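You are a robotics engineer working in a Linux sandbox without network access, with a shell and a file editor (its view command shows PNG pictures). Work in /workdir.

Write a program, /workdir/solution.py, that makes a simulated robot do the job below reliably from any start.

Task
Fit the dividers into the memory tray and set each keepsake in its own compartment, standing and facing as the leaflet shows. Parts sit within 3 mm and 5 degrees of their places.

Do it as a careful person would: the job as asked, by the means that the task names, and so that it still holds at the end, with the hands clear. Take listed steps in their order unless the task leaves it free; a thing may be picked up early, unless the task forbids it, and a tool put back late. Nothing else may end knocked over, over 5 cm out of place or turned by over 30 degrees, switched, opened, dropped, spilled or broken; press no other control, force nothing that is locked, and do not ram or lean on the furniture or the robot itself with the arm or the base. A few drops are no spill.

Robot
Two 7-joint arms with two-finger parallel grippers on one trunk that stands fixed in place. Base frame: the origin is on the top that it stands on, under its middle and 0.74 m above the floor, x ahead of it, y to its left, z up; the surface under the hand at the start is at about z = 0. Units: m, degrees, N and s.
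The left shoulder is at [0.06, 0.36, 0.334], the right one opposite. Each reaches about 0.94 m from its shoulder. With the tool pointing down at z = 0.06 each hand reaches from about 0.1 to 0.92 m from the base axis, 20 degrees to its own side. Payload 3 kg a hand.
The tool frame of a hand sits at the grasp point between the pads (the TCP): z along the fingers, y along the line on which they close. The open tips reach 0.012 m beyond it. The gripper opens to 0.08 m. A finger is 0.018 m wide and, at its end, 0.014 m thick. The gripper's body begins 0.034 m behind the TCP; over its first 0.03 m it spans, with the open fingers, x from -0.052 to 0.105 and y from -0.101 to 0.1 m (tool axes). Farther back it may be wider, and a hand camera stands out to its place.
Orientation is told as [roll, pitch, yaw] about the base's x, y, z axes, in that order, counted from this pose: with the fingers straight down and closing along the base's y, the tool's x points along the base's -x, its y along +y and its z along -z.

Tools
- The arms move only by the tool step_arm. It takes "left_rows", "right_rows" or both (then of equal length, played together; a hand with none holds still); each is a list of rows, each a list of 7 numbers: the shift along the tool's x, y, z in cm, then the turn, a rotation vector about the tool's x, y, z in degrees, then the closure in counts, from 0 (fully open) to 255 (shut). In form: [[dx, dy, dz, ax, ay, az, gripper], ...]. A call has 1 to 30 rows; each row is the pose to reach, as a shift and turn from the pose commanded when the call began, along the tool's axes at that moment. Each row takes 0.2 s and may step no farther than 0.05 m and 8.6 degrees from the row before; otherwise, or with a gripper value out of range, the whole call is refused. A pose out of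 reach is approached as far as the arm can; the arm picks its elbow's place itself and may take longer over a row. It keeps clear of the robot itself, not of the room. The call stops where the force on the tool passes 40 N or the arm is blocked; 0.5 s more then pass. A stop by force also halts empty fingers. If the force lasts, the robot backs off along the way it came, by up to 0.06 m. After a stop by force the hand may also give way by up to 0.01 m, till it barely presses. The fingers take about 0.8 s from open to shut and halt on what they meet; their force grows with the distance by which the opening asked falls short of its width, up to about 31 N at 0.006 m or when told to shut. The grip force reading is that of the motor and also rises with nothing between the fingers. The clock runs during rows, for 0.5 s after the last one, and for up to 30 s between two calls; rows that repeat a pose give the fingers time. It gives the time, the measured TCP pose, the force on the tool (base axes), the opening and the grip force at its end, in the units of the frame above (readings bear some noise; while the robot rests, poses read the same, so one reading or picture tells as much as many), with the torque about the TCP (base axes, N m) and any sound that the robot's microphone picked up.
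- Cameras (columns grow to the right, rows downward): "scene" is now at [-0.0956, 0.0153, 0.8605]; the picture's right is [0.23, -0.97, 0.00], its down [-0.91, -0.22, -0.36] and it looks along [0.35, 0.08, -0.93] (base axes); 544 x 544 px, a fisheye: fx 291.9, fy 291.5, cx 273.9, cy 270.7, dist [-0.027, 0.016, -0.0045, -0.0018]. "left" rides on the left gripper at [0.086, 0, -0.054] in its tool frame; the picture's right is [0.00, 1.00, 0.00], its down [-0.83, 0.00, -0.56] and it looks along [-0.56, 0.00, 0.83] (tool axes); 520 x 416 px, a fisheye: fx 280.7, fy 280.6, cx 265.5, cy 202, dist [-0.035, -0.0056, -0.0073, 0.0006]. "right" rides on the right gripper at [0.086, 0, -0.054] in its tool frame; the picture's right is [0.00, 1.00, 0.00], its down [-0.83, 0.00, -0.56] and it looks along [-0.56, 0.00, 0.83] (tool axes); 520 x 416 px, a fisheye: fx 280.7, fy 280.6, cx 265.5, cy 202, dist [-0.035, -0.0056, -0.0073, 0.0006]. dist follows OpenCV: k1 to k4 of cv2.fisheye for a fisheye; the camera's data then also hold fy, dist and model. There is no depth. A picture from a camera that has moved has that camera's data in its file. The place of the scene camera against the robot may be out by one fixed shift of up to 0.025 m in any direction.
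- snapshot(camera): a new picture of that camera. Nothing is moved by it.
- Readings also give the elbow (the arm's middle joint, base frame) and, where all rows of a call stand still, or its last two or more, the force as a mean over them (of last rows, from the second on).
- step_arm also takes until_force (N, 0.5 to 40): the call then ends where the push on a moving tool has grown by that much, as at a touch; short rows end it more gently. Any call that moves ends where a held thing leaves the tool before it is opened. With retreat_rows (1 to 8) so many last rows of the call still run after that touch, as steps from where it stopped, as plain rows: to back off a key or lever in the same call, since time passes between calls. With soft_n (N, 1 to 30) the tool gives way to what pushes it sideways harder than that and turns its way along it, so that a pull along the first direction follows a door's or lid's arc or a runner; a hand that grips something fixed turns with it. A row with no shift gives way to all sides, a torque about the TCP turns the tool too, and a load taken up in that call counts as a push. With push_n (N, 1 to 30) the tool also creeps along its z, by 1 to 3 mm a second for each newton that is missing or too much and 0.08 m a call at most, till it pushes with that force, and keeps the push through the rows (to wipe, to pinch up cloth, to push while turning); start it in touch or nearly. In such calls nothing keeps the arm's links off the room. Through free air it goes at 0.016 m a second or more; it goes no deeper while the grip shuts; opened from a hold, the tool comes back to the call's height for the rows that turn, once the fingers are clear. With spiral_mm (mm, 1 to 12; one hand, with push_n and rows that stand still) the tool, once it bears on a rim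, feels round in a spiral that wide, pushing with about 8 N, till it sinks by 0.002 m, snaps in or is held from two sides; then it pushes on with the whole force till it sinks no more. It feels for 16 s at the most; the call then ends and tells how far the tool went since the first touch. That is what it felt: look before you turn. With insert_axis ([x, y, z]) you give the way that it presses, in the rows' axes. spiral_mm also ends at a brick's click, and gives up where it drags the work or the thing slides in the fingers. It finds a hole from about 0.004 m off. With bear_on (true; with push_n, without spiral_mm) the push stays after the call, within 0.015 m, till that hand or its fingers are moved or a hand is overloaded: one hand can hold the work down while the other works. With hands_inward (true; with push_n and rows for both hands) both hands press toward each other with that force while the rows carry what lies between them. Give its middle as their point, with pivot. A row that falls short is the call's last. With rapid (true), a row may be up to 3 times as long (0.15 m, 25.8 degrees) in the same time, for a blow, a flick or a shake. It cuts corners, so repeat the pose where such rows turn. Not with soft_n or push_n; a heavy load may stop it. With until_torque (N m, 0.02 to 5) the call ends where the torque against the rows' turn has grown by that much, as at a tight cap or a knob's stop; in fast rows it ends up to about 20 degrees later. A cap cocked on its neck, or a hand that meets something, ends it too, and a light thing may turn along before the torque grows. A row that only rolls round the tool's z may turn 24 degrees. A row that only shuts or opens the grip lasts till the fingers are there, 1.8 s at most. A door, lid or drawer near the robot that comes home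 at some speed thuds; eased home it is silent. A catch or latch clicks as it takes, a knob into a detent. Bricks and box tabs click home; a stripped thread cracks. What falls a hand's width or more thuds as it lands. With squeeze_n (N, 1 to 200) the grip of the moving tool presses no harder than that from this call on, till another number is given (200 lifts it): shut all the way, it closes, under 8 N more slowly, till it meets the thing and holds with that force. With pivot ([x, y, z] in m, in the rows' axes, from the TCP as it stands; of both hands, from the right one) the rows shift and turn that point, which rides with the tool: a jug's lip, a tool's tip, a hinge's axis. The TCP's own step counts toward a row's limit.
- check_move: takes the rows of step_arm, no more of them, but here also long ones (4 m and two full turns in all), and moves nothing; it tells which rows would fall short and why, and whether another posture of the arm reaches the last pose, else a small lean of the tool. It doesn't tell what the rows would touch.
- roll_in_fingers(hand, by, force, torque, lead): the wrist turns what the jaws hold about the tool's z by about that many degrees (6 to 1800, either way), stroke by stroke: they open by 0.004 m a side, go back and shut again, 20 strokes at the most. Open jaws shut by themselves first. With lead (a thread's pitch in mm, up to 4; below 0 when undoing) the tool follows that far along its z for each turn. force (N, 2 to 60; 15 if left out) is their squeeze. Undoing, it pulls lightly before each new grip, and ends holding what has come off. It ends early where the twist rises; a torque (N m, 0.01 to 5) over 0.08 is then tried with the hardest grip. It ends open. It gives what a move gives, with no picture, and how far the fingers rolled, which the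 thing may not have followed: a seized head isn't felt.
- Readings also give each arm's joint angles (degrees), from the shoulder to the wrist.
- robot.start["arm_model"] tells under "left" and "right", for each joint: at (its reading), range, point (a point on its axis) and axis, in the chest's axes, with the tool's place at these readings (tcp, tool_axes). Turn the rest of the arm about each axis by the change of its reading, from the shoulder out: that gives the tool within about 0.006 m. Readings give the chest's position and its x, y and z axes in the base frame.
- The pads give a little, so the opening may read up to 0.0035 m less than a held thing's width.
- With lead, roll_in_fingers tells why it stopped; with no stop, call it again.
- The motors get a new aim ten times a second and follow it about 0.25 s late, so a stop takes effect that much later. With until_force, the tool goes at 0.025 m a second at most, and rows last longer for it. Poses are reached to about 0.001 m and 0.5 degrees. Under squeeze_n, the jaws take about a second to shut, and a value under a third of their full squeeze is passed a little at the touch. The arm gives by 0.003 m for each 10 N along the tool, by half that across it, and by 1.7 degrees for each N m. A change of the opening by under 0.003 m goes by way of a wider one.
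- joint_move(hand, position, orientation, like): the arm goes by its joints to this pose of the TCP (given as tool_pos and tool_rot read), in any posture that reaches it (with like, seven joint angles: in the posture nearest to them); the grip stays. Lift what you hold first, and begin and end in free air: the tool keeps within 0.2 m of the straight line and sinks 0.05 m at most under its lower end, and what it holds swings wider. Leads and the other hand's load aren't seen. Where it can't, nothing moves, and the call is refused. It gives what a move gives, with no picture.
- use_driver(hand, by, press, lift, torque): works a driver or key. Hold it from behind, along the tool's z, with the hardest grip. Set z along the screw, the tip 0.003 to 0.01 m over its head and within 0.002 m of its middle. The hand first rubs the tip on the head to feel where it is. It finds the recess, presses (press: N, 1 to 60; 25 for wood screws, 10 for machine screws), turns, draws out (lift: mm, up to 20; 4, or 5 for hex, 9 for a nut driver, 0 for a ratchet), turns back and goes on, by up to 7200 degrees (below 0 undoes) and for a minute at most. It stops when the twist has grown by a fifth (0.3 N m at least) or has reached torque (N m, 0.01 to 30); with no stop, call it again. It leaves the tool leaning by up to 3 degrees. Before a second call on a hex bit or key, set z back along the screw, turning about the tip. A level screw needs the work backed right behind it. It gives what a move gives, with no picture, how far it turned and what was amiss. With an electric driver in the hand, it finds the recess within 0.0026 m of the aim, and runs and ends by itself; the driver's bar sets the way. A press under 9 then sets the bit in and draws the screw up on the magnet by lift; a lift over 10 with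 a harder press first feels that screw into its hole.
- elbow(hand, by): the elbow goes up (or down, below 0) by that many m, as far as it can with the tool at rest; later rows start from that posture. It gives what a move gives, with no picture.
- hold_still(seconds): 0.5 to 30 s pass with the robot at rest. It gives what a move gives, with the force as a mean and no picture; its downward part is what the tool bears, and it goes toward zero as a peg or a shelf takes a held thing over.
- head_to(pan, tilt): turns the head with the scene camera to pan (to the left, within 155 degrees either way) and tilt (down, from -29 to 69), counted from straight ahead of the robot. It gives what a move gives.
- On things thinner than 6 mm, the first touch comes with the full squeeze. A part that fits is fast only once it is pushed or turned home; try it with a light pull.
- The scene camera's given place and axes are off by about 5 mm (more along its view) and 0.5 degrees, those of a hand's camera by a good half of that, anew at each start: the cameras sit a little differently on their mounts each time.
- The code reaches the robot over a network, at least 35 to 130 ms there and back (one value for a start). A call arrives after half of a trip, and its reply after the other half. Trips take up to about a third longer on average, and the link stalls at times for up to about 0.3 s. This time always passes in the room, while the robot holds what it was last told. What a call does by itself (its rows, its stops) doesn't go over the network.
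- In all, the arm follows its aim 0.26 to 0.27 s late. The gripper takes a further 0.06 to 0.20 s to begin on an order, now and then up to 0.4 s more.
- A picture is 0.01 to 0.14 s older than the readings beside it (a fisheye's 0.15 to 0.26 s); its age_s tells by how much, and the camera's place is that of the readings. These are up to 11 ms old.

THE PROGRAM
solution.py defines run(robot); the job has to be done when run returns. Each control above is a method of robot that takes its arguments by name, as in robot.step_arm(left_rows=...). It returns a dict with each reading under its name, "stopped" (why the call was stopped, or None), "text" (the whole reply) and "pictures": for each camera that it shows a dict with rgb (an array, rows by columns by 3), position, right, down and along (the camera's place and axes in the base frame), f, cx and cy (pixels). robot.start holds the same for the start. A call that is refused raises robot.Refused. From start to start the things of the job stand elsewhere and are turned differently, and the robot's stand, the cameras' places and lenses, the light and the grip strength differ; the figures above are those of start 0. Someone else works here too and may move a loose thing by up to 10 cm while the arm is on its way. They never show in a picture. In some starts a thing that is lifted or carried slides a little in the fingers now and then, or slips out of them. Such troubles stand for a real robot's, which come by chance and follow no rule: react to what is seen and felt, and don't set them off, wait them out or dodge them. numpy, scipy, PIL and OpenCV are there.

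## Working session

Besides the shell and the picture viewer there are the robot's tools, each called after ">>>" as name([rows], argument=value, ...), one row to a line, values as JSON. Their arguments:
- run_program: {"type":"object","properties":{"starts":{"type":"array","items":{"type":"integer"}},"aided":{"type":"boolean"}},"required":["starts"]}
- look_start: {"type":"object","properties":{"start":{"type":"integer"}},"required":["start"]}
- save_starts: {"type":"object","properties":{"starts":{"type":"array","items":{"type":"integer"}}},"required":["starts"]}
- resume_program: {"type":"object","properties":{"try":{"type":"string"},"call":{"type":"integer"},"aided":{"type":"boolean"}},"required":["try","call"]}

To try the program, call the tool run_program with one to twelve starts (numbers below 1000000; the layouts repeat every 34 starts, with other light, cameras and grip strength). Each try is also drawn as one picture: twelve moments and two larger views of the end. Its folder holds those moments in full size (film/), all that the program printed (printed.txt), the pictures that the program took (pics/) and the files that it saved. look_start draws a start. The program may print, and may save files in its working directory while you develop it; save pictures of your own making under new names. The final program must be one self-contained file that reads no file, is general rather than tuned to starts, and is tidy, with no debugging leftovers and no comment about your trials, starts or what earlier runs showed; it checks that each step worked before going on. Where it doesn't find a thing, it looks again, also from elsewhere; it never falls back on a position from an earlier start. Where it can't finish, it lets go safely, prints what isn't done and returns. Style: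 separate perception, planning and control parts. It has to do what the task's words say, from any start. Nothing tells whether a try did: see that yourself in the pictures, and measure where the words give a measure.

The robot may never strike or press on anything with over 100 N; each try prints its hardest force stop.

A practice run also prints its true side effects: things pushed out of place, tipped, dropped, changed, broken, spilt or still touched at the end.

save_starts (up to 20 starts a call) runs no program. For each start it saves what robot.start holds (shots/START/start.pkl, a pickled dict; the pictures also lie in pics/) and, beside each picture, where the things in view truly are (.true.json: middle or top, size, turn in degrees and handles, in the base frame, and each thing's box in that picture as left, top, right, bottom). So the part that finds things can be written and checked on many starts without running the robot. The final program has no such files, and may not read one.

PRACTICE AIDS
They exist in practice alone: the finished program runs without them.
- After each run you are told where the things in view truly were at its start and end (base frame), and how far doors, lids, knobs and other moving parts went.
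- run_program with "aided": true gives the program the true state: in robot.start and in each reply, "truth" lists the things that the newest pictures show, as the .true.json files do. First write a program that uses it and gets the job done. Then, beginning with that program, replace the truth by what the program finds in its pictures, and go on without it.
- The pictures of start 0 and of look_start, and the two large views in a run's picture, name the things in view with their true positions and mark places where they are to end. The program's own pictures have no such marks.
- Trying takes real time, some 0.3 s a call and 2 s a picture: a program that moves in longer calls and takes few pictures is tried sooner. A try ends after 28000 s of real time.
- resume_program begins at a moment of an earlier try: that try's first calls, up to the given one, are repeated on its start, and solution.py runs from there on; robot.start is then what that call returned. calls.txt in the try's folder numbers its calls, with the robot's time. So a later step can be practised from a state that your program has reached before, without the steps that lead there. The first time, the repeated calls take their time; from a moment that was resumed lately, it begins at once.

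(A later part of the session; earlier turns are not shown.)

```bash
cd /workdir; cat src/a_base.py src/b_kit.py src/b_robot.py
```

```text
"""Fits the dividers into the memory tray and sets each keepsake in its compartment.

Parts of this file:
  geometry    poses and solids
  the kit     shapes of the things, and where the leaflet wants them
  perception  cameras, finding things, fitting their shapes to pictures
  planning    arm postures, clearance, paths, choice of hand and grip
  control     guarded motions of the robot
  the job     the steps in the leaflet's order, each checked before the next

Lengths are in metres (in millimetres where shapes are written down), angles in degrees,
poses are 4 x 4 matrices in the base frame.
"""
from dataclasses import dataclass, field, replace
from itertools import product

import cv2
import numpy as np
from scipy import ndimage
from scipy.optimize import least_squares, linear_sum_assignment
from scipy.sparse.csgraph import dijkstra
from scipy.spatial import ConvexHull
from scipy.spatial.transform import Rotation

MM = 1e-3
HANDS = ("left", "right")


# ======================================================================================
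# Geometry
# ======================================================================================

def turn(axis, degrees):
    """Rotation matrices about "x", "y" or "z", one for each angle."""
    k = "xyz".index(axis)
    i, j = (k + 1) % 3, (k + 2) % 3
    angle = np.radians(degrees)
    matrix = np.zeros(np.shape(angle) + (3, 3))
    matrix[..., k, k] = 1
    matrix[..., i, i] = matrix[..., j, j] = np.cos(angle)
    matrix[..., j, i] = np.sin(angle)
    matrix[..., i, j] = -np.sin(angle)
    return matrix


def pose(position=(0, 0, 0), rotation=None):
    matrix = np.eye(4)
    matrix[:3, 3] = position
    if rotation is not None:
        matrix[:3, :3] = rotation
    return matrix


def flat_pose(x, y, yaw=0.0, z=0.0):
    return pose((x, y, z), turn("z", yaw))


def twist(vector):
    """The pose of a shift (m) and a rotation vector (rad)."""
    return pose(vector[:3], Rotation.from_rotvec(vector[3:]).as_matrix())


def inverse(frame):
    return pose(-frame[:3, :3].T @ frame[:3, 3], frame[:3, :3].T)


def apply(frame, points):
    return np.asarray(points) @ frame[:3, :3].T + frame[:3, 3]


def raised(frame, height):
    return pose((0, 0, height)) @ frame


def yaw_of(frame):
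    return np.degrees(np.arctan2(frame[1, 0], frame[0, 0]))


def tilt_of(frame):
    return np.degrees(np.arccos(np.clip(frame[2, 2], -1, 1)))


def rotation_vector(matrix):
    return Rotation.from_matrix(matrix[:3, :3]).as_rotvec(degrees=True)


def difference(a, b):
    """Distance and angle between two poses."""
    return np.linalg.norm(a[:3, 3] - b[:3, 3]), np.linalg.norm(rotation_vector(inverse(a) @ b))


def nearest(frames, frame):
    return min(frames, key=lambda other: difference(other, frame)[1])


def wrap(angle, period=360.0):
    return (angle + period / 2) % period - period / 2


def unit(vector):
    return vector / (np.linalg.norm(vector, axis=-1, keepdims=True) + 1e-12)


def box(x, y, z):
    """Corners of a box from its ranges along the three axes."""
    return np.array(list(product(x, y, z)), float)


def prism(outline, bottom, top):
    return np.array([(x, y, z) for x, y in outline for z in (bottom, top)], float)


def circle(radius, centre=(0, 0), sides=24):
    angles = np.linspace(0, 2 * np.pi, sides, endpoint=False)
    return np.column_stack([np.cos(angles), np.sin(angles)]) * radius + centre


def lathe(*rings, sides=24):
    """Corners of a round body from (radius, height) pairs."""
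    return np.array([(x, y, z) for radius, z in rings for x, y in circle(radius, sides=sides)])


class Solid:
    """A union of convex pieces, each given as (paint, corners in mm)."""

    def __init__(self, *pieces, spacing=1.5):
        planes, paints, starts, points, tangents = [], [], [], [], []
        for paint, corners in pieces:
            hull = ConvexHull(corners * MM)
            _, first, face_of = np.unique(hull.equations.round(6), axis=0,
                                          return_index=True, return_inverse=True)
            starts.append(len(planes))
            planes.extend(hull.equations[first])
            paints.extend([PAINT_NAMES.index(paint)] * len(first))
            for facet, k in product(range(len(hull.simplices)), range(3)):
                if face_of[facet] < face_of[hull.neighbors[facet, k]]:
                    a, b = hull.points[np.delete(hull.simplices[facet], k)]
                    count = int(round(np.linalg.norm(b - a) / (spacing * MM)))
                    points.extend(a + (b - a) * (i + 0.5) / count for i in range(count))
                    tangents.extend([unit(b - a)] * count)
        self.planes, self.paints, self.starts = np.array(planes), np.array(paints), np.array(starts)
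        self.piece_of = np.searchsorted(self.starts, np.arange(len(planes)), side="right") - 1
        _, distinct = np.unique((np.array(points) / (0.4 * MM)).round(), axis=0, return_index=True)
        self.edge_points = np.array(points)[distinct]
        self.edge_tangents = np.array(tangents)[distinct]
        corners = np.vstack([corners for _, corners in pieces]) * MM
        self.corners = corners[ConvexHull(corners).vertices]
        self.low, self.high = corners.min(0), corners.max(0)
        self.centre = (self.low + self.high) / 2
        self.radius = np.linalg.norm(corners - self.centre, axis=1).max()
        self.grain = min(self.radius / 18, (self.high - self.low).min() / 2.5)   # a step that resolves its shape
        self.reach = np.linalg.norm(corners, axis=1).max()

    def cast(self, origin, rays):
        """Distance to the first face that each ray meets (inf for none), and that face."""
        depth, face = np.full(len(rays), np.inf), np.zeros(len(rays), int)
        offset = self.centre - origin
        near = np.flatnonzero(offset @ offset - (rays @ offset) ** 2 < self.radius ** 2)
        if len(near):
            slope = rays[near] @ self.planes[:, :3].T
            slope[np.abs(slope) < 1e-9] = 1e-9
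            reach = -(self.planes[:, :3] @ origin + self.planes[:, 3]) / slope
            entries = np.where(slope < 0, reach, -np.inf)
            enter = np.maximum.reduceat(entries, self.starts, axis=1)
            leave = np.minimum.reduceat(np.where(slope > 0, reach, np.inf), self.starts, axis=1)
            enter[(enter > leave) | (enter < 0)] = np.inf
            piece = enter.argmin(axis=1)
            depth[near] = enter.min(axis=1)
            face[near] = np.where(self.piece_of == piece[:, None], entries, -np.inf).argmax(axis=1)
        return depth, face

    def distance(self, points):
        """About how far the points are from the solid; below 0 inside."""
        heights = points @ self.planes[:, :3].T + self.planes[:, 3]
        return np.maximum.reduceat(heights, self.starts, axis=-1).min(axis=-1)


# ======================================================================================
# The kit
# ======================================================================================

# Colours of upward faces as a camera without a colour cast sees them beside the mat.
PAINTS = {
    "mat": (61, 80, 101), "walnut": (90, 68, 51), "lining": (184, 172, 150), "slot": (45, 34, 24),
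    "pink": (174, 128, 143), "card": (70, 92, 124), "beech": (152, 128, 100), "oak": (100, 76, 55),
    "paper": (165, 160, 155), "white": (180, 176, 168), "navy": (42, 62, 108), "sky": (105, 134, 161),
    "sea": (67, 109, 117), "sand": (156, 136, 111), "orange": (148, 88, 56), "dusk": (70, 55, 66),
    "glow": (144, 98, 70), "yellow": (177, 148, 47), "red": (145, 48, 51), "teal": (40, 88, 90),
    "green": (62, 108, 62), "purple": (46, 30, 70), "brass": (106, 93, 56), "needle": (42, 44, 48),
    "glass": (134, 117, 90), "cork": (108, 82, 58), "hidden": (0, 0, 0),
}
PAINT_NAMES = list(PAINTS)
MAT, HIDDEN = PAINT_NAMES.index("mat"), PAINT_NAMES.index("hidden")

PITCH = 62          # from one compartment to the next, mm
FLOOR, RIM = 10, 34  # heights of the tray's floor and of its rim and fitted dividers, mm
SLOT_WIDTH, SLOT_DEPTH = 4.8, 4.6
GROOVES = (-84, -42, 0, 42, 84)   # across the holder, mm
GROOVE_FLOOR = 6


def print_on(paint, outline, height, layer=1):
    """A flat print on a top face."""
    return paint, prism(outline, height - 0.5, height + 0.03 * layer)


def rectangle(x, y):
    return list(product(x, y))


def tray_solid(slots):
    half, deep = SLOT_WIDTH / 2, SLOT_DEPTH
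    pieces = [("lining", box((-122, 122), (-91, 91), (0, FLOOR))),
              print_on("pink", rectangle((-58, -4), (35, 89)), FLOOR),
              print_on("card", rectangle((66, 120), (-89, -35)), FLOOR)]
    for s in (-1, 1):
        pieces += [("walnut", box((-135, 135), (91 * s, 104 * s), (0, RIM))),
                   ("walnut", box((122 * s, 135 * s), (-91, 91), (0, RIM)))]
        if slots:
            pieces += [("slot", box((x - half, x + half), (90.97 * s, (91 + deep) * s), (FLOOR, RIM + 0.03)))
                       for x in (-PITCH, 0, PITCH)]
            pieces += [("slot", box((121.97 * s, (122 + deep) * s), (y - half, y + half), (FLOOR, RIM + 0.03)))
                       for y in (-PITCH / 2, PITCH / 2)]
    return Solid(*pieces, spacing=3)


def divider_solid(length, notches, whole, notched):
    """A strip that is whole over one range of heights and notched over the other."""
    ends = [-length / 2, *(x + side for x in notches for side in (-2.4, 2.4)), length / 2]
    teeth = [("beech", box(ends[i:i + 2], (-2, 2), notched)) for i in range(0, len(ends), 2)]
    return Solid(("beech", box((-length / 2, length / 2), (-2, 2), whole)), *teeth, spacing=2)


def holder_solid(loaded):
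    pieces = [("oak", box((-60, 60), (y + 2.5 * s, y + 9 * s), (GROOVE_FLOOR, 15)))
              for y in GROOVES for s in (-1, 1)]
    if loaded:
        pieces += [("beech", box((-95, 95), (y - 2, y + 2), (GROOVE_FLOOR, GROOVE_FLOOR + 24))) for y in GROOVES]
    return Solid(("oak", box((-60, 60), (-100, 100), (0, GROOVE_FLOOR))), *pieces, spacing=4)


def photo_solid(frame_paint, x, y, bands):
    """A framed photo of half sizes x and y; bands are (paint, lower edge, upper edge)."""
    return Solid((frame_paint, box((-x, x), (-y, y), (1.4, 17.3))),
                 print_on("white", rectangle((2 - x, x - 2), (2 - y, y - 2)), 17.8),
                 *(print_on(paint, rectangle((4.5 - x, x - 4.5), edges), 17.8, 2) for paint, *edges in bands))


def pointed(paint, angles, tip, root, spread, bottom, top):
    """Kites from the middle outward, such as the points of a star."""
    def at(radius, angle):
        return radius * np.cos(np.radians(angle)), radius * np.sin(np.radians(angle))
    return [(paint, prism([(0, 0), at(root, a - spread), at(tip, a), at(root, a + spread)], bottom, top))
            for a in angles]


HALF_HEART = [(0, -15.5), (4.5, -10.3), (13.5, -2.5), (17.3, 2.5), (19, 8), (17.8, 13), (14.3, 16.3),
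              (9, 17.4), (4, 15.5), (0, 10)]

TRAY = tray_solid(slots=True)
HOLDER, LOADED_HOLDER = holder_solid(loaded=False), holder_solid(loaded=True)
LEAFLET = Solid(("paper", np.vstack([box((-210, 210), (-96, 96), (0,)), box((-210, 210), (38, 42), (265,))])),
                spacing=10)
LONG_DIVIDER = divider_solid(252, (-PITCH, 0, PITCH), whole=(0, 12), notched=(12, 24))
SHORT_DIVIDER = divider_solid(190, (-PITCH / 2, PITCH / 2), whole=(12, 24), notched=(0, 12))

# The keepsakes as they show in pictures, where their lowest millimetre is lost in shadow.
BEACH_PHOTO = photo_solid("navy", 21.8, 16.8, [("sand", -12.3, -7), ("sea", -7, 2), ("sky", 2, 12.3)])
SUNSET_PHOTO = photo_solid("orange", 16.8, 21.8, [("dusk", -17.3, -3), ("glow", -3, 9), ("dusk", 9, 17.3)])
STAR = Solid(*pointed("yellow", range(90, 450, 72), 20, 10.8, 36, 1.3, 16.5))
HEART = Solid(*(("red", prism([(s * x, y) for x, y in HALF_HEART], 0.5, 16.5)) for s in (-1, 1)))
COMPASS = Solid(("brass", lathe((17.8, 0.8), (17.8, 15.4), (16.6, 17))), print_on("white", circle(15.1), 17),
                *pointed("needle", range(0, 360, 90), 14.3, 3.3, 45, 16.5, 17.06))
BOAT = Solid(("teal", prism([(-20.5, 0), (20.5, 0), *rectangle((-10, 10), (-10.7, 10.7))], 1.3, 14)),
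             ("white", box((-8, 8), (-6, 6), (14, 23.2))), ("teal", lathe((3, 23.2), (3, 30.7), sides=10)))
HUT = Solid(("green", np.vstack([box((-14.9, 14.9), (-13.8, 13.8), (1.1, 22.8)), box((0,), (-13.8, 13.8), (33.6,))])),
            ("white", box((-5, 5), (-14, 14), (1.1, 19))))
PAIL = Solid(("purple", lathe((12.4, 0.6), (16.4, 27.4))))
BOTTLE = Solid(("glass", lathe((12.2, 0.6), (12.4, 24.1), (7, 31))),
               ("glass", lathe((6.8, 31), (6.8, 36), sides=16)),
               ("cork", lathe((5.7, 36), (6.1, 41.6), sides=16)))
LIGHTHOUSE = Solid(("white", lathe((13, 0.7), (12, 8.2), sides=16)), ("red", lathe((12, 8.2), (11.2, 16.2), sides=16)),
                   ("white", lathe((11.2, 16.2), (9.7, 32), sides=16)), ("white", lathe((11, 32), (11, 34.2), sides=16)),
                   ("red", lathe((5.5, 34.2), (5.5, 40.6), sides=12)), ("red", lathe((7.8, 40.6), (0.2, 46.8), sides=12)))

ROUND = 45   # the period of a round thing: the steps in which grips on it are tried


@dataclass(frozen=True)
class Grip:
    """A way to hold a thing, in its own frame (mm): the pads close along y turned by angle."""
    width: float
    tips: float      # height of the fingertips over the thing's base
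    angle: float = 0
    x: float = 0
    y: float = 0
    cost: float = 0  # of a grip that is only second best


@dataclass(eq=False)
class Thing:
    name: str
    solid: Solid
    period: int = 360    # the turn after which it looks the same
    pose: np.ndarray = None

    def alike(self, frame):
        """The poses that can't be told from this one."""
        return [frame @ flat_pose(0, 0, angle) for angle in range(0, 360, self.period)]

    def turned_like(self, frame, model):
        """The pose that can't be told from the frame and is nearest to the model."""
        angle = yaw_of(inverse(frame) @ model)
        return frame @ flat_pose(0, 0, angle if self.period == ROUND else angle - wrap(angle, self.period))


@dataclass(eq=False)
class Part(Thing):
    place: np.ndarray = None    # in the tray's frame
    grips: tuple = ()
    fitted: bool = False

    @property
    def is_divider(self):
        return self.solid in (LONG_DIVIDER, SHORT_DIVIDER)


def leaflet_steps():
    """The parts, in the order in which the leaflet has them fitted."""
    def part(name, solid, period, column, row, *grips, yaw=0):
        place = flat_pose(column * PITCH * MM, row * PITCH * MM, yaw, FLOOR * MM)
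        if 180 % period:
            grips += tuple(replace(grip, angle=grip.angle + 180) for grip in grips)
        return Part(name, solid, period, place=place, grips=grips)

    long_grips = [Grip(4, 11, x=x, cost=cost) for x, cost in ((0, 0), (-40, 2), (40, 3), (-93, 5), (93, 6))]
    short_grips = [Grip(4, 11, x=x, cost=cost) for x, cost in ((-8, 0), (-62, 3), (62, 5))]
    return [
        *(part("long divider", LONG_DIVIDER, 180, 0, row, *long_grips) for row in (0.5, -0.5)),
        *(part("short divider", SHORT_DIVIDER, 180, column, 0, *short_grips, yaw=90) for column in (-1, 0, 1)),
        part("beach photo", BEACH_PHOTO, 360, -1.5, 1, Grip(34, 7), Grip(44, 7, 90, cost=0.5)),
        part("star", STAR, 72, 0.5, 1, Grip(35, 6.5, y=2.5)),
        part("lighthouse", LIGHTHOUSE, ROUND, 1.5, 1, Grip(22, 16)),
        part("boat", BOAT, 180, -1.5, 0, Grip(12, 14.5), Grip(16, 14.5, 90, cost=1)),
        part("compass", COMPASS, 90, -0.5, 0, Grip(36, 6.5), Grip(36, 6.5, 30), Grip(36, 6.5, 60)),
        part("heart", HEART, 360, 0.5, 0, Grip(33, 6.5, 41, -3.3, 3.8), Grip(33, 6.5, -41, 3.3, 3.8),
             Grip(38, 6.5, 90, y=7, cost=1), Grip(33, 6.5, y=1, cost=2)),
        part("beach hut", HUT, 180, 1.5, 0, Grip(28, 19), Grip(30, 12, 90, cost=1)),
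        part("sand bottle", BOTTLE, ROUND, -1.5, -1, Grip(24.6, 9)),
        part("sunset photo", SUNSET_PHOTO, 360, -0.5, -1, Grip(34, 7, 90), Grip(44, 7, cost=0.5)),
        part("pail", PAIL, ROUND, 0.5, -1, Grip(33, 15)),
    ]


# ======================================================================================
# The robot's body
# ======================================================================================

SHOULDER = np.array([0.06, -0.36, 0.334])   # of the right arm; the left one is its mirror image
UPPER_ARM, FOREARM, WRIST_TO_TCP = np.array([[0.0825, 0, 0.316], [-0.0825, 0, 0.384], [-0.088, 0, 0.207]])
MIRROR = {"left": np.diag([1.0, -1, 1, 1]), "right": np.eye(4)}
JOINT_LOW = np.array([-164, -99, -164, 6, -164, -33, -209])
JOINT_HIGH = np.array([164, 99, 164, 174, 164, 179, 119])
PARKED = np.array([0.0, -30, 0, 90, 0, 120, 0])
DOWN = pose(rotation=np.diag([-1.0, 1, -1]))   # the tool's axes at roll, pitch and yaw 0
TIP = 0.012                                    # the fingertips' reach beyond the TCP
FULL_OPENING = 0.08
PAD_WIDTH = 18                                 # mm

STAND = Solid(("hidden", lathe((51, 0), (51, 43))), ("hidden", box((-46, 33), (-30, 30), (43, 93))),
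              ("hidden", box((-105, 73), (-26, 26), (93, 111))),
              ("hidden", np.vstack([prism(circle(20, (0, 0), 8), 111, 112), prism(circle(28, (-150, 0), 8), 780, 781)])),
              *(("hidden", prism([(x, side * 360 + s * y) for x, y in ((-95, 55), (-40, 95), (90, 95), (135, 40))
                                  for s in (-1, 1)], 0, 25)) for side in (-1, 1)), spacing=6)
FINGERS = {side: Solid(("hidden", box((-9, 9), (0, 14 * side), (-10, 12))),
                       ("hidden", np.vstack([box((-9, 9), (5 * side, 14 * side), (-10,)),
                                             box((-11, 11), (13 * side, 26 * side), (-26, -34))])))
           for side in (-1, 1)}
PALM = Solid(("hidden", box((-24, 24), (-101, 101), (-34, -95))),
             ("hidden", box((-53, -24), (-24, 24), (-45, -85))),
             *(("hidden", np.array([(x, y, z) for x, z in outline for y in (-half, half)], float))
               for half, outline in ((15, [(93, -49), (108, -69), (88, -85), (71, -65)]),
                                     (8, [(24, -90), (24, -104), (80, -70), (85, -80)]))), spacing=4)

# Balls that cover each link, from the foot to the hand: x, y, z and radius in the link's frame, mm.
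LINK_BALLS = [np.array(balls) * MM for balls in (
    [(0, 0, -300, 75), (-75, 0, -290, 95), (0, 0, -240, 68), (0, 0, -175, 62), (0, 0, -110, 64)],
    [(0, -55, 0, 66), (0, 55, 0, 66)],
    [(0, 0, 100, 64), (0, 0, 175, 60), (20, 0, 250, 62), (82, -50, 316, 62), (82, 50, 316, 62)],
    [(-65, 0, 70, 62), (-82, 0, 150, 58)],
    [(0, 0, -170, 62), (0, -65, -90, 45), (0, 65, -90, 45), (0, -65, 0, 58), (0, 65, 0, 58)],
    [(-10, 0, 0, 58), (-88, 0, -30, 55), (-88, 0, 30, 50)],
    [(0, 0, -130, 48), (0, -65, -130, 30), (0, 65, -130, 30), (45, 0, -85, 20), (85, 0, -62, 30),
     (-33, 0, -66, 27), *((0, y, -62, 30) for y in (-78, -39, 0, 39, 78)), (0, -30, -18, 20), (0, 30, -18, 20)])]
BALL_LINK = np.concatenate([[link] * len(balls) for link, balls in enumerate(LINK_BALLS)])
BALL_RADIUS = np.vstack(LINK_BALLS)[:, 3]
GRIPPER_BALLS = 10   # the last so many cover what PALM and FINGERS describe more closely


def link_frames(hand, joints):
    """The frames of the links that carry balls, the tool last, for one posture or many."""
    q = np.moveaxis(np.asarray(joints, float), -1, 0)
    upper = turn("z", q[0]) @ turn("y", q[1]) @ turn("z", q[2])
    fore = upper @ turn("y", q[3])
    rolled = fore @ turn("z", q[4])
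    bent = rolled @ turn("y", q[5])
    elbow = SHOULDER + upper @ UPPER_ARM
    wrist = elbow + fore @ FOREARM
    links = [(np.eye(3), SHOULDER), (turn("z", q[0]), SHOULDER), (upper, SHOULDER), (fore, elbow),
             (rolled, wrist), (bent, wrist), (bent @ turn("z", q[6]), wrist + bent @ WRIST_TO_TCP)]
    frames = np.tile(np.eye(4), (len(links), *q.shape[1:], 1, 1))
    for frame, (axes, origin) in zip(frames, links):
        frame[..., :3, :3], frame[..., :3, 3] = axes, origin
    return MIRROR[hand] @ frames @ MIRROR[hand]


def tool_at(hand, joints):
    return link_frames(hand, joints)[-1]


def carried(frames, points):
    """The points, given in each of the frames, in the base frame."""
    return points @ np.swapaxes(frames[..., :3, :3], -1, -2) + frames[..., None, :3, 3]


def ball_centres(frames):
    return np.concatenate([carried(frame, balls[:, :3]) for frame, balls in zip(frames, LINK_BALLS)], axis=-2)


def body_balls(joints, looking=None):
    """Centres and radii of balls that cover both arms, but for the hand that is looking."""
    return np.vstack([np.column_stack([ball_centres(link_frames(hand, joints[hand])), BALL_RADIUS + 0.012])
                      [(BALL_LINK < 5) | (hand != looking)] for hand in HANDS])


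def postures(hand, tool, margin=4.0):
    """Joint angles that put the tool at this pose, sampled over the last joint."""
    tool = MIRROR[hand] @ tool @ MIRROR[hand]
    q7, branch = np.array(list(product(np.arange(JOINT_LOW[6], JOINT_HIGH[6], 2.0), (-1, 1)))).T
    bent = tool[:3, :3] @ turn("z", -q7)
    wrist = tool[:3, 3] - SHOULDER - bent @ WRIST_TO_TCP
    upper, fore = np.linalg.norm([UPPER_ARM, FOREARM], axis=1)
    straight = np.arctan2(UPPER_ARM[0], UPPER_ARM[2]) - np.arctan2(FOREARM[0], FOREARM[2])
    with np.errstate(invalid="ignore"):
        q4 = np.degrees(straight + np.arccos(((wrist ** 2).sum(axis=1) - upper ** 2 - fore ** 2)
                                             / (2 * upper * fore)))
        from_fore = turn("y", -q4) @ UPPER_ARM + FOREARM
        from_bent = np.einsum("nji,nj->ni", bent, wrist)
        spread = np.arccos(from_fore[:, 2] / np.hypot(from_bent[:, 0], from_bent[:, 2]))
    q6 = wrap(np.degrees(branch * spread - np.arctan2(from_bent[:, 0], from_bent[:, 2])) - 90) + 90
    unrolled = np.einsum("nij,nj->ni", turn("y", q6), from_bent)
    q5 = wrap(np.degrees(np.arctan2(0, from_fore[:, 0]) - np.arctan2(unrolled[:, 1], unrolled[:, 0])))
    arm = bent @ turn("y", -q6) @ turn("z", -q5) @ turn("y", -q4)
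    q1, q3 = np.degrees(np.arctan2([arm[:, 1, 2], arm[:, 2, 1]], [arm[:, 0, 2], -arm[:, 2, 0]]))
    q2 = np.degrees(np.arccos(np.clip(arm[:, 2, 2], -1, 1)))
    joints = np.vstack([np.column_stack([*shoulder, q4, q5, q6, q7])
                        for shoulder in ((q1, q2, q3), (wrap(q1 + 180), -q2, wrap(q3 + 180)))])
    return joints[np.all((joints > JOINT_LOW + margin) & (joints < JOINT_HIGH - margin), axis=1)]
```

```bash
cd /workdir; sed -n 1,300p src/c_perception.py
```

```text
# ======================================================================================
# Perception
# ======================================================================================

CAMERA_PLACE = np.array([0.086, 0.0, -0.054])   # of a hand camera, in the tool frame
CAMERA_AXIS = np.array([-0.56, 0.0, 0.83])
COLOURS = np.array(list(PAINTS.values()), np.float32)
DARK = 10      # added to colours, so that the grain in dark places doesn't count as a hue
MISFIT = 5.0   # the cost of a colour that a paint does not explain at all

# Spreads (shift in m, turn in rad) that a fit allows about the axes of a frame.
SLIDE_ON_TABLE = np.array([0.02, 0.02, 0, 0, 0, 0.3])
SLIDE_IN_SPACE = np.array([0.02, 0.02, 0.006, 0, 0, 0.02])
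SLIDE_IN_FINGERS = np.array([0.0002, 0.0002, 0.004, 0, 0.08, 0.02])
GRIPPING = np.array([0.0001, 0.0005, 0, 0, 0, 0.02])
SLIDE_IN_SLOTS = np.array([0.0004, 0.0004, 0.006, 0, 0.04, 0.003])
SETTLING = np.array([0.0002, 0.0002, 0.0005, 0, 0.005, 0.006])
MOUNT_SPREAD = np.array([0.003, 0.003, 0.004, 0.006, 0.006, 0.006])

# What each open finger hides, for the finger on either side.
FINGER_OUTLINES = {
    side: Solid(("hidden", box((-10, 10), (-1.5 * side, 15.5 * side), (-14, 13))),
                ("hidden", np.vstack([box((-11, 11), (4 * side, 16 * side), (-8,)),
                                      box((-13, 13), (8 * side, 34 * side), (-26, -40))])), spacing=20)
    for side in (-1, 1)}


@dataclass
class Table:
    """The mat's extent."""
    low: np.ndarray = field(default_factory=lambda: np.array([-0.1, -1.0]))
    high: np.ndarray = field(default_factory=lambda: np.array([1.0, 1.0]))

    def holds(self, points, margin=0.0):
        flat = np.asarray(points)[..., :2]
        return np.all((flat > self.low + margin) & (flat < self.high - margin), axis=-1)

    def points(self, spacing):
        ticks = (np.arange(low + spacing, high - spacing / 2, spacing) for low, high in zip(self.low, self.high))
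        return np.array(list(product(*ticks, [0.0])))


@dataclass
class Camera:
    """What has been learnt about one camera."""
    mount_error: np.ndarray = field(default_factory=lambda: np.eye(4))
    shift: np.ndarray = field(default_factory=lambda: np.zeros(3))
    tint: np.ndarray = field(default_factory=lambda: np.ones(3))


class View:
    """One picture, with the camera's geometry and what the robot hides in it."""

    def __init__(self, picture, camera, table, balls, tool=None, opening=0.0):
        self.rgb = picture["rgb"].astype(np.float32)
        self.camera, self.table, self.balls, self.tool = camera, table, balls, tool
        self.focal = np.array([picture["f"], picture["fy"]])
        self.middle = np.array([picture["cx"], picture["cy"]])
        self.distortion = np.array(picture["dist"])
        axes = np.column_stack([picture[name] for name in ("right", "down", "along")])
        place = picture["position"] if tool is None else apply(tool, CAMERA_PLACE)
        self.given = pose(place, Rotation.from_matrix(axes).as_matrix())
        self.screens = [(STAND, np.eye(4))]
        if tool is not None:
            self.screens += [(outline, tool @ pose((0, side * opening / 2, 0)))
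                             for side, outline in FINGER_OUTLINES.items()]
        self.light = self._measure_light()

    @property
    def frame(self):
        return pose(self.camera.shift) @ self.given @ self.camera.mount_error

    @property
    def origin(self):
        return self.frame[:3, 3]

    def _measure_light(self):
        """The light at each pixel, as told by the mat round it."""
        stride = int(np.clip(0.005 * self.focal[0] / self.origin[2], 2, 8))
        pixels, seen = self.grid(stride), self.rgb[::stride, ::stride]
        red, green, blue = np.moveaxis(seen, -1, 0)
        mat = (blue < 250) & (blue > 1.25 * red) & (green > 1.08 * red) & (blue > 1.05 * green)
        mat &= (self.usable(pixels) & self.table.holds(self.ground(pixels))).reshape(mat.shape)
        if mat.sum() > 150:
            self.camera.tint = np.median(seen[mat], axis=0) / COLOURS[MAT]
        weight = mat[..., None].astype(np.float32).repeat(3, axis=-1)
        nearby = ((cv2.GaussianBlur(weight * seen, (0, 0), 8) + 0.02 * self.camera.tint * COLOURS[MAT])
                  / (cv2.GaussianBlur(weight, (0, 0), 8) + 0.02))
        even = cv2.medianBlur(np.where(weight > 0, seen, nearby).round().astype(np.uint8), 17)
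        return cv2.resize(even, self.rgb.shape[1::-1]).clip(1) / COLOURS[MAT]

    def _stretch(self, angle):
        return 1 + np.polyval([*self.distortion[::-1], 0], angle ** 2)

    def pixel_size(self, point):
        return np.linalg.norm(point - self.origin) / self.focal[0]

    def grid(self, stride):
        rows, columns = np.mgrid[0:self.rgb.shape[0]:stride, 0:self.rgb.shape[1]:stride]
        return np.column_stack([columns.ravel(), rows.ravel()]).astype(float)

    def project(self, points, frame=None):
        local = apply(inverse(self.frame if frame is None else frame), points)
        across = np.hypot(local[..., 0], local[..., 1]) + 1e-12
        angle = np.minimum(np.arctan2(across, local[..., 2]), 1.3)
        return local[..., :2] * (angle * self._stretch(angle) / across)[..., None] * self.focal + self.middle

    def rays(self, pixels):
        flat = (pixels - self.middle) / self.focal
        angle = radius = np.minimum(np.linalg.norm(flat, axis=-1, keepdims=True), 1.2)
        for _ in range(5):
            angle = radius / self._stretch(angle)
        return np.concatenate([unit(flat) * np.sin(angle), np.cos(angle)], axis=-1) @ self.frame[:3, :3].T

    def ground(self, pixels, height=0.0):
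        """Where the pixels' rays come down to a height."""
        rays = self.rays(pixels)
        return self.origin + rays * (height - self.origin[2]) / np.minimum(rays[..., 2:], -1e-3)

    def usable(self, pixels):
        """Which pixels lie in the picture and are not hidden by the robot's body."""
        size = np.array(self.rgb.shape[1::-1])
        good = np.all((pixels > 2) & (pixels < size - 3), axis=-1)
        good &= np.linalg.norm((pixels - self.middle) / self.focal, axis=-1) < 0.93
        rays = self.rays(pixels)
        if self.tool is not None:
            local = rays @ self.tool[:3, :3]
            good &= np.degrees(np.arctan2(-local[:, 0], local[:, 2])) < 70
        offsets = self.balls[:, :3] - self.origin
        along = rays @ offsets.T
        inside = (offsets ** 2).sum(axis=1) - along ** 2 < self.balls[:, 3] ** 2
        return good & ~np.any(inside & (along > 0), axis=1)

    def colours(self, pixels):
        flat = pixels.reshape(-1, 2).astype(np.float32)
        rows = np.resize(flat, (len(flat) // 1024 + 1, 1024, 2))
        values = cv2.remap(self.rgb, rows, None, cv2.INTER_LINEAR, borderMode=cv2.BORDER_REPLICATE)
        return values.reshape(-1, 3)[:len(flat)].reshape(*pixels.shape[:-1], 3)

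    def trace(self, pixels, scene):
        """Distance, paint and normal of what the pixels should show of (solid, pose) pairs."""
        rays, ground = self.rays(pixels), self.ground(pixels)
        depth = np.linalg.norm(ground - self.origin, axis=1)
        paint = np.where(self.table.holds(ground), MAT, HIDDEN)
        normal = np.tile([0.0, 0.0, 1.0], (len(rays), 1))
        for solid, frame in [*scene, *self.screens]:
            distance, face = solid.cast(apply(inverse(frame), self.origin), rays @ frame[:3, :3])
            nearer = distance < depth
            depth[nearer], paint[nearer] = distance[nearer], solid.paints[face[nearer]]
            normal[nearer] = solid.planes[face[nearer], :3] @ frame[:3, :3].T
        return depth, paint, normal

    def paint_costs(self, pixels, paints=slice(None)):
        """How badly each paint, lit more or less, explains each pixel's colour."""
        colours = self.colours(pixels)
        columns, rows = np.clip(pixels.astype(int), 0, np.array(self.rgb.shape[1::-1]) - 1).T
        lit = COLOURS[paints] * self.light[rows, columns, None]
        weighted = lit * np.where(colours < 250, 1, 0.02)[:, None]
        gain = (np.einsum("npc,nc->np", weighted, colours) + 1) / (np.einsum("npc,npc->np", weighted, lit) + 1)
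        hue = np.linalg.norm(colours[:, None] - np.minimum(gain[..., None] * lit, 255), axis=-1)
        hue /= 3 + 0.05 * np.linalg.norm(colours, axis=-1, keepdims=True)
        is_mat = np.arange(len(COLOURS))[paints] == MAT
        shade = np.where(is_mat, np.log(gain) / np.where(gain > 1, 0.18, 0.4), np.log(gain / 0.9) / 0.6)
        return np.minimum(((hue * np.where(is_mat, 1.8, 1)) ** 2 + shade ** 2) / 2, MISFIT)


class Patch:
    """The part of a view round a point, as evidence for each paint against the known scene."""

    def __init__(self, view, centre, radius, grain, reach, scene):
        self.view, self.step = view, max(grain, 0.7 * view.pixel_size(centre))
        steepness = max(-unit(centre - view.origin)[2], 0.45)
        self.margin = int(np.ceil(reach / self.step))
        half = int(np.ceil(radius / steepness / self.step)) + self.margin
        self.size = 2 * half + 1
        ticks = np.arange(-half, half + 1) * self.step
        points = centre + np.stack(np.meshgrid(ticks, ticks, [0.0], indexing="ij"), axis=-1).reshape(-1, 3)
        pixels = view.project(points)
        self.rays = unit(points - view.origin)
        self.depth, behind, _ = view.trace(pixels, scene)
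        costs = view.paint_costs(pixels)
        self.evidence = (costs[np.arange(len(costs)), behind][:, None] - costs).astype(np.float32)
        self.usable = view.usable(pixels) & (behind != HIDDEN)
        self.evidence[~self.usable] = 0

    def render(self, solid, frame):
        """The paint that the solid would show in each cell; -1 where it doesn't show."""
        distance, face = solid.cast(apply(inverse(frame), self.view.origin), self.rays @ frame[:3, :3])
        return np.where(distance < self.depth + 1e-5, solid.paints[face], -1), np.isfinite(distance)

    def judge(self, solid, frame):
        paint, outline = self.render(solid, frame)
        cells = np.flatnonzero((paint >= 0) & self.usable)
        total = float(self.evidence[cells, paint[cells]].sum())
        return Sighting(frame, total * self.step ** 2, total / max(len(cells), 1),
                        len(cells) / max(outline.sum(), 1))

    def slide(self, solid, frame):
        """The best sighting of the solid when it is shifted over the table."""
        shape, inner = (self.size, self.size), slice(self.margin, self.size - self.margin)
        paint = self.render(solid, frame)[0].reshape(shape)[inner, inner]
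        scores = np.zeros((2 * self.margin + 1,) * 2, np.float32)
        for index in np.unique(paint[paint >= 0]):
            scores += cv2.matchTemplate(self.evidence[:, index].reshape(shape),
                                        (paint == index).astype(np.float32), cv2.TM_CCORR)
        cell = np.array(np.unravel_index(scores.argmax(), scores.shape)) - self.margin
        return scores.max(), pose((*cell * self.step, 0)) @ frame

    def best(self, solid, frames):
        _, frame = max((self.slide(solid, frame) for frame in frames), key=lambda found: found[0])
        return self.judge(solid, frame)


@dataclass
class Sighting:
    pose: np.ndarray
    evidence: float      # summed over the area
    clarity: float       # evidence for each cell, up to MISFIT
    visible: float       # the share of the thing that is in sight
    edge_share: float = 0.0   # the share of its edges that lie where they should


def hue_of(colours):
    logs = np.log(colours + DARK)
    return logs - logs.mean(axis=-1, keepdims=True)


class Outline:
    """The edges of a solid that a view should show, and what should lie on either side of each."""

    def __init__(self, view, solid, frame, scene):
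        points = apply(frame, solid.edge_points)
        pixels = view.project(points)
        along = unit(view.project(points + 1e-4 * solid.edge_tangents @ frame[:3, :3].T) - pixels)
        across = along[:, ::-1] * [1, -1]
        kept = np.flatnonzero(view.usable(pixels))
        probes = pixels[kept] + np.array([-1.0, 0.0, 1.0])[:, None, None] * across[kept]
        depth, paint, normal = (values.reshape(3, len(kept), *values.shape[1:])
                                for values in view.trace(probes.reshape(-1, 2), [(solid, frame), *scene]))
        looks = COLOURS[paint] * (0.6 + 0.4 * normal[..., 2:])
        flush = (np.sum(normal[0] * normal[2], axis=1) > 0.99) & (np.abs(depth[0] - depth[2]) < 3 * MM)
        creased = (normal[::2, :, 2].max(axis=0) > 0.5) & (np.sum(normal[0] * normal[2], axis=1) < 0.5)
        gap = depth - np.linalg.norm(points[kept] - view.origin, axis=1)
        shows = ((gap[1] > -0.5 * MM) & (np.abs(gap).min(axis=0) < 2 * MM) & np.all(paint != HIDDEN, axis=0)
                 & ((paint[0] != paint[2]) | creased))
        self.view, self.index = view, kept[shows]
        self.points, self.along, self.across = solid.edge_points[self.index], along[self.index], across[self.index]
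        self.hues = hue_of(COLOURS[paint[::2, shows]] * view.camera.tint)
        self.contrast = np.log((looks[2] + DARK) / (looks[0] + DARK))[shows]
        self.reversed_weight = np.where(flush, 0, 0.6)[shows]   # shadows can reverse a step, but not a print's

    def _colours(self, pixels):
        return np.mean([self.view.colours(pixels + side * self.along) for side in (-0.8, 0.8)], axis=0)

    def likeness(self, pixels):
        """From 0 to 1, how much the picture looks like each edge at pixels given for it."""
        sides = np.array([self._colours(pixels + side * self.across) for side in (-1.3, 1.3)])
        step = np.log((sides[1] + DARK) / (sides[0] + DARK))
        amiss = sum(np.sum((hue_of(colours) - hue) ** 2, axis=-1) for colours, hue in zip(sides, self.hues))
        sense = np.where(np.sum(step * self.contrast, axis=-1) > 0, 1, self.reversed_weight)
        size = np.linalg.norm(step, axis=-1)
        return size / (size + 0.3) * sense / np.sqrt(1 + amiss / 0.05)

    def support(self, frames):
        """The mean likeness of the edges for each of these poses of the solid."""
        return self.likeness(self.view.project(carried(frames, self.points))).sum(axis=-1) / max(len(self.index), 1)

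    def match(self, frame, reach):
        """Looks across each edge; gives where it lies in the picture, and whether it was found."""
        pixels = self.view.project(apply(frame, self.points))
        offsets = np.arange(-np.ceil(reach) - 1, np.ceil(reach) + 1.1, 0.5)
        profile = self._colours(pixels + offsets[:, None, None] * self.across)
        slope = np.linalg.norm(profile[2:] - profile[:-2], axis=-1)
        before, peak, after, offsets = slope[:-2], slope[1:-1], slope[2:], offsets[2:-2, None]
        merit = (self.likeness(pixels + offsets[..., None] * self.across) * np.exp(-0.5 * (offsets / reach) ** 2)
                 * ((peak >= before) & (peak > after) & (peak > 3)))
        exact = offsets + (before - after) / (4 * np.minimum(before - 2 * peak + after, -1e-6))
        shift = np.take_along_axis(exact, merit.argmax(axis=0)[None], axis=0)[0]
        return pixels + shift[:, None] * self.across, merit.max(axis=0) > 0.08


def twists(vectors):
    frames = np.tile(np.eye(4), (len(vectors), 1, 1))
    frames[:, :3, :3], frames[:, :3, 3] = Rotation.from_rotvec(vectors[:, 3:]).as_matrix(), vectors[:, :3]
    return frames


def vote(view, solid, frame, scene, spread, axes=np.eye(4), pivot=None):
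    """The pose, within about the spread along the axes, whose edges the view supports best."""
    outline = Outline(view, solid, frame, scene)
    pivot = pose(apply(frame, solid.centre) if pivot is None else pivot, axes[:3, :3])
    random, best = np.random.default_rng(0), np.zeros((1, 6))
    for scale in (1, 0.3, 0.12):
        tried = np.vstack([best, best[np.arange(500) % len(best)] + scale * random.normal(size=(500, 6)) * (spread > 0)])
        frames = pivot @ twists(tried * spread) @ inverse(pivot) @ frame
        order = np.argsort(0.004 * np.linalg.norm(tried, axis=1) - outline.support(frames))
        best = tried[order[:10]]
    return frames[order[0]]
```

```bash
cd /workdir; sed -n 300,546p src/c_perception.py
```

```text
def fit_edges(views, solid, frame, scene, spread=SLIDE_ON_TABLE, axes=np.eye(4),
              reaches=(6, 4, 2.5, 2), calibrate=False, bias=None):
    """Moves the solid, by about the spread along the axes, till its edges lie on the views'.

    With calibrate, the camera's mount is fitted too. The bias tells how many pixels off each
    edge is known to lie. Gives the pose and the share of edges that fit.
    """
    camera = views[0].camera
    pivot = pose(apply(frame, solid.centre), axes[:3, :3])
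    spreads = np.concatenate([spread, MOUNT_SPREAD * calibrate])
    free = np.flatnonzero(spreads)
    bias = np.zeros(len(solid.edge_points)) if bias is None else bias

    def unpack(values):
        full = np.zeros(12)
        full[free] = values * spreads[free]
        mount = twist(full[6:]) if calibrate else camera.mount_error
        return pivot @ twist(full[:6]) @ inverse(pivot) @ frame, mount

    def residuals(values, matches):
        placed, mount = unpack(values)
        misses = []
        for outline, pixels, found in matches:
            shown = outline.view.project(apply(placed, outline.points), pose(camera.shift) @ outline.view.given @ mount)
            misses.append((np.sum((shown - pixels) * outline.across, axis=1) + bias[outline.index])[found])
        return np.concatenate([*misses, values])

    values = np.zeros(len(free))
    for reach in reaches:
        placed, camera.mount_error = unpack(values)
        outlines = [Outline(view, solid, placed, scene) for view in views]
        matches = [(outline, *outline.match(placed, reach)) for outline in outlines]
        result = least_squares(residuals, values, args=(matches,), loss="cauchy", f_scale=reach / 4, max_nfev=15)
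        values = result.x
    placed, camera.mount_error = unpack(values)
    sought = sum(len(outline.index) for outline in outlines)
    return placed, np.sum(np.abs(result.fun[:-len(free)]) < 1) / max(sought, 1)


def search(view, solid, frames, scene, reach):
    """The best sighting of the solid near any of these poses, which lie at one place."""
    return Patch(view, apply(frames[0], solid.centre), solid.radius, solid.grain, reach, scene).best(solid, frames)


def sharpen(view, solid, frame, scene):
    """Refines the pose of a standing solid by its edges."""
    slack = max(1.5 * solid.grain, view.pixel_size(frame[:3, 3]))
    frame = vote(view, solid, frame, scene, np.array([slack, slack, 0, 0, 0, slack / solid.radius]))
    frame, share = fit_edges([view], solid, frame, scene, reaches=(3, 2, 2))
    sharp = Patch(view, apply(frame, solid.centre), solid.radius, solid.grain, 0, scene).judge(solid, frame)
    sharp.edge_share = share
    return sharp


class Held:
    """A part in the fingers. Its edges as they looked when it was gripped show how it has slid since."""

    def __init__(self, view, part, frame, hold, scene):
        self.solid, tool = part.solid, view.tool
        self.play = np.array([1, 0, 1, 1, 1, 0]) if part.is_divider else np.ones(6)
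        along = (inverse(tool @ inverse(hold)) @ frame)[:3, 3] @ hold[:3, 0] * hold[:3, 0]
        frame = tool @ inverse(hold) @ pose(along)
        frame[2, 3] = part.pose[2, 3]
        if not part.is_divider:
            before = frame  # dbg
            frame = fit_edges([view], self.solid, frame, scene, GRIPPING, flat_pose(0, 0, yaw_of(tool)), (4, 2.5, 2))[0]
            print("  ref", ((frame - before)[:3, 3] @ tool[:3, :3] * 1000).round(1), round(wrap(yaw_of(frame) - yaw_of(before)), 1))  # dbg
        self.pose = inverse(tool) @ frame
        self.first = self.pose  # dbg
        outline = Outline(view, self.solid, frame, scene)
        pixels, found = outline.match(frame, 2)
        misses = np.sum((pixels - view.project(apply(frame, outline.points))) * outline.across, axis=1)
        self.bias = np.zeros(len(self.solid.edge_points))
        self.bias[outline.index] = misses * found

    def measure(self, view, scene):
        """Brings the part's pose in the tool's frame up to date; tells whether it could be made out."""
        tool, solid, settling = view.tool, self.solid, SETTLING * self.play
        best = fit_edges([view], solid, tool @ self.pose, scene, settling, tool, (2, 2), bias=self.bias)
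        shares = [round(best[1], 2)]  # dbg
        for scale in (1, 2.5, 1):
            voted = vote(view, solid, best[0], scene, scale * SLIDE_IN_FINGERS * self.play, tool, tool[:3, 3])
            slid = fit_edges([view], solid, voted, scene, 2 * settling, tool, (3, 2, 2), bias=self.bias)
            best = slid if slid[1] > best[1] + 0.06 else best
            shares.append(round(slid[1], 2))  # dbg
            if best[1] > 0.75:
                break
        self.pose = inverse(tool) @ best[0]
        print("  held", ((apply(self.pose, solid.centre) - apply(self.first, solid.centre)) * 1000).round(1), rotation_vector(self.pose @ inverse(self.first)).round(1), *shares)  # dbg
        return best[1] > 0.3


def find_spots(view, scene, height=0.012):
    """The middles of spots on the table that are neither mat nor explained by the scene."""
    stride = 1 if view.tool is None else 2
    pixels, shape = view.grid(stride), view.rgb[::stride, ::stride].shape[:2]
    ground = view.ground(pixels, height)
    odd = view.table.holds(view.ground(pixels), 0.015) & (-view.rays(pixels)[:, 2] > 0.45)
    odd[odd] = view.paint_costs(pixels[odd], [MAT])[:, 0] > 0.7 * MISFIT
    known = np.zeros_like(odd)
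    known[odd] = ~view.usable(pixels[odd]) | (view.trace(pixels[odd], scene)[1] != MAT)
    odd = odd.reshape(shape) & ~ndimage.binary_dilation(known.reshape(shape), iterations=2)
    labels, count = ndimage.label(ndimage.binary_opening(ndimage.binary_closing(odd), np.ones((2, 2))))
    spots = []
    for label in 1 + np.flatnonzero(np.bincount(labels.ravel(), minlength=count + 1)[1:] >= 12):
        points = ground[labels.ravel() == label]
        if len(points) * (stride * view.pixel_size(points.mean(axis=0))) ** 2 > 1.2e-4:
            spots.append(points.mean(axis=0))
    return spots


def measure_table(view):
    """The extent of the mat in a picture from the head."""
    pixels = view.grid(2)
    shape = view.rgb[::2, ::2].shape[:2]
    mat = (view.paint_costs(pixels, [MAT])[:, 0] < 3) & view.usable(pixels)
    mat[mat] = view.trace(pixels[mat], [])[1] == MAT
    labels, _ = ndimage.label(ndimage.binary_opening(mat.reshape(shape)))
    areas = np.bincount(labels.ravel())
    points = view.ground(pixels[(labels.ravel() > 0) & (areas[labels.ravel()] > 150)])
    return Table(*np.percentile(points[:, :2], [0.1, 99.9], axis=0))


class Scene:
    """Where the things are believed to be, and the ways to find that out from a view."""

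    def __init__(self):
        self.table = Table()
        self.tray, self.holder = Thing("tray", TRAY), Thing("holder", HOLDER, 180)
        self.leaflet = Thing("leaflet", LEAFLET)
        self.parts = leaflet_steps()

    def solids(self, *without):
        return [(thing.solid, thing.pose) for thing in (self.tray, self.holder, self.leaflet, *self.parts)
                if thing.pose is not None and thing not in without]

    def target(self, part):
        return self.tray.pose @ part.place

    def loose(self):
        """The keepsakes that are not in their places yet."""
        return [part for part in self.parts if not part.fitted and not part.is_divider]

    def in_tray(self, point, margin=0.0):
        return np.all(np.abs(apply(inverse(self.tray.pose), point)[:2]) < TRAY.high[:2] - margin)

    def in_sight(self, view, points):
        """Which of these points on the table the view shows well."""
        pixels = view.project(points)
        depth, _, _ = view.trace(pixels, self.solids(*self.loose()))
        return (view.usable(pixels) & (depth > np.linalg.norm(points - view.origin, axis=1) - 0.04)
                & (-view.rays(pixels)[:, 2] > 0.5))

    def confirm(self, view, thing, reach):
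        """Measures a thing near where it is believed to be; tells whether it is there."""
        others = self.solids(thing)
        yaws = [0] if thing.period == ROUND or thing.solid.radius > 0.08 else range(0, thing.period, 8)
        sighting = search(view, thing.solid, [thing.pose @ flat_pose(0, 0, yaw) for yaw in yaws], others, reach)
        sighting = sharpen(view, thing.solid, sighting.pose, others)
        print("  see", thing.name, (sighting.pose[:3, 3] * 1000).round(1), round(yaw_of(sighting.pose), 2), f"c{sighting.clarity:.1f} v{sighting.visible:.2f} e{sighting.edge_share:.2f}")  # dbg
        if sighting.clarity > 0.3 and sighting.edge_share > 0.5:
            thing.pose = sighting.pose
            return True
        return False

    def follow_tray(self, view, *more):
        """Measures the tray afresh, and moves what is in it along; tells whether it is still about there."""
        others = [*self.solids(self.tray), *more]
        frame, share = fit_edges([view], TRAY, self.tray.pose, others, reaches=(4, 2.5, 2))
        if share < 0.7:
            found = sharpen(view, TRAY, search(view, TRAY, [self.tray.pose], others, 0.02).pose, others)
            frame, share = max((frame, share), (found.pose, found.edge_share), key=lambda fit: fit[1])
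        print("  tray", (frame[:2, 3] * 1000).round(1), round(yaw_of(frame), 2), round(share, 2))  # dbg
        if share > 0.45:
            self.shift_tray(frame)
        return share > 0.45

    def shift_tray(self, frame):
        for part in self.parts:
            if part.pose is not None and self.in_tray(part.pose[:3, 3]):
                part.pose = frame @ inverse(self.tray.pose) @ part.pose
        self.tray.pose = frame

    def examine(self, view, part):
        """Measures a part that has been put in its place; gives the share of its edges that fit."""
        others, frame = self.solids(part), part.turned_like(self.target(part), part.pose)
        spread = SLIDE_IN_SLOTS if part.is_divider else np.array([0.003, 0.003, 0, 0, 0, 0.07])
        voted = vote(view, part.solid, frame, others, spread, frame)
        part.pose, share = fit_edges([view], part.solid, voted, others, spread, frame, (3, 2, 2))
        return share

    def sweep(self, view, thing, centre, reach, yaws):
        """The best sighting of the thing, standing on the table within reach of a point."""
        others = self.solids(thing)
        sighting = search(view, thing.solid, [flat_pose(*centre[:2], yaw) for yaw in yaws], others, reach)
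        x, y, yaw = *sighting.pose[:2, 3], yaw_of(sighting.pose)
        return search(view, thing.solid, [flat_pose(x, y, yaw + more) for more in range(-6, 7, 2)],
                      others, thing.solid.radius / 3)

    def find_furniture(self, view):
        """Finds the leaflet, the tray and the holder in a picture from the head."""
        for thing in (self.leaflet, self.tray, self.holder):
            thing.pose = None
        middle = (self.table.low + self.table.high) / 2
        tray = self.sweep(view, self.tray, middle, 0.5, range(0, 360, 8))
        self.tray.pose = sharpen(view, TRAY, tray.pose, self.solids()).pose
        back = self.table.high[0] - LEAFLET.high[1]
        self.leaflet.pose = max((self.sweep(view, self.leaflet, (back, y), 0.1, (-100, -90, -80))
                                 for y in np.arange(self.table.low[1] + 0.25, self.table.high[1] - 0.1, 0.2)),
                                key=lambda sighting: sighting.evidence).pose
        holder = self.sweep(view, Thing("holder", LOADED_HOLDER), middle, 0.6, range(0, 180, 8))
        self.holder.pose = sharpen(view, LOADED_HOLDER, holder.pose, self.solids()).pose

    def find_dividers(self, view):
        """Tells the long dividers in the holder from the short ones."""
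        def length_gain(seat):
            patch = Patch(view, apply(seat, LONG_DIVIDER.centre), 0.05, 0.0028, 0.09, self.solids(*dividers))
            return patch.judge(LONG_DIVIDER, seat).evidence - patch.judge(SHORT_DIVIDER, seat).evidence

        dividers = [part for part in self.parts if part.is_divider]
        seats = [self.holder.pose @ flat_pose(0, y * MM, 0, GROOVE_FLOOR * MM) for y in GROOVES]
        for divider, seat in zip(dividers, sorted(seats, key=length_gain, reverse=True)):
            divider.pose = seat

    def align_head(self, view):
        """Corrects the place of the head's camera by the tray, as the hands have measured it."""
        for _ in range(2):
            seen = self.sweep(view, self.tray, self.tray.pose[:3, 3], 0.04, [yaw_of(self.tray.pose)]).pose
            seen, _ = fit_edges([view], TRAY, seen, self.solids(self.tray), SLIDE_IN_SPACE, reaches=(3, 2, 2))
            view.camera.shift += self.tray.pose[:3, 3] - seen[:3, 3]

    def survey(self, view):
        """Names the spots on the table, and so finds the loose keepsakes that the view shows."""
        loose = self.loose()
        others = self.solids(*loose)
        sightings = []
        for spot in find_spots(view, others):
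            patch = Patch(view, spot, 0.034, 0.0019, 0.014, others)
            sightings.append([patch.best(part.solid, [flat_pose(*spot[:2], yaw) for yaw in range(0, part.period, 24)])
                              for part in loose])
        if sightings:
            evidence = np.array([[max(sighting.evidence, 0) for sighting in row] for row in sightings])
            for row, column in zip(*linear_sum_assignment(evidence, maximize=True)):
                sighting = sightings[row][column]
                if sighting.clarity > 0.15 if view.tool is None else sighting.clarity > 0.6 and sighting.visible > 0.6:
                    loose[column].pose = sighting.pose
```

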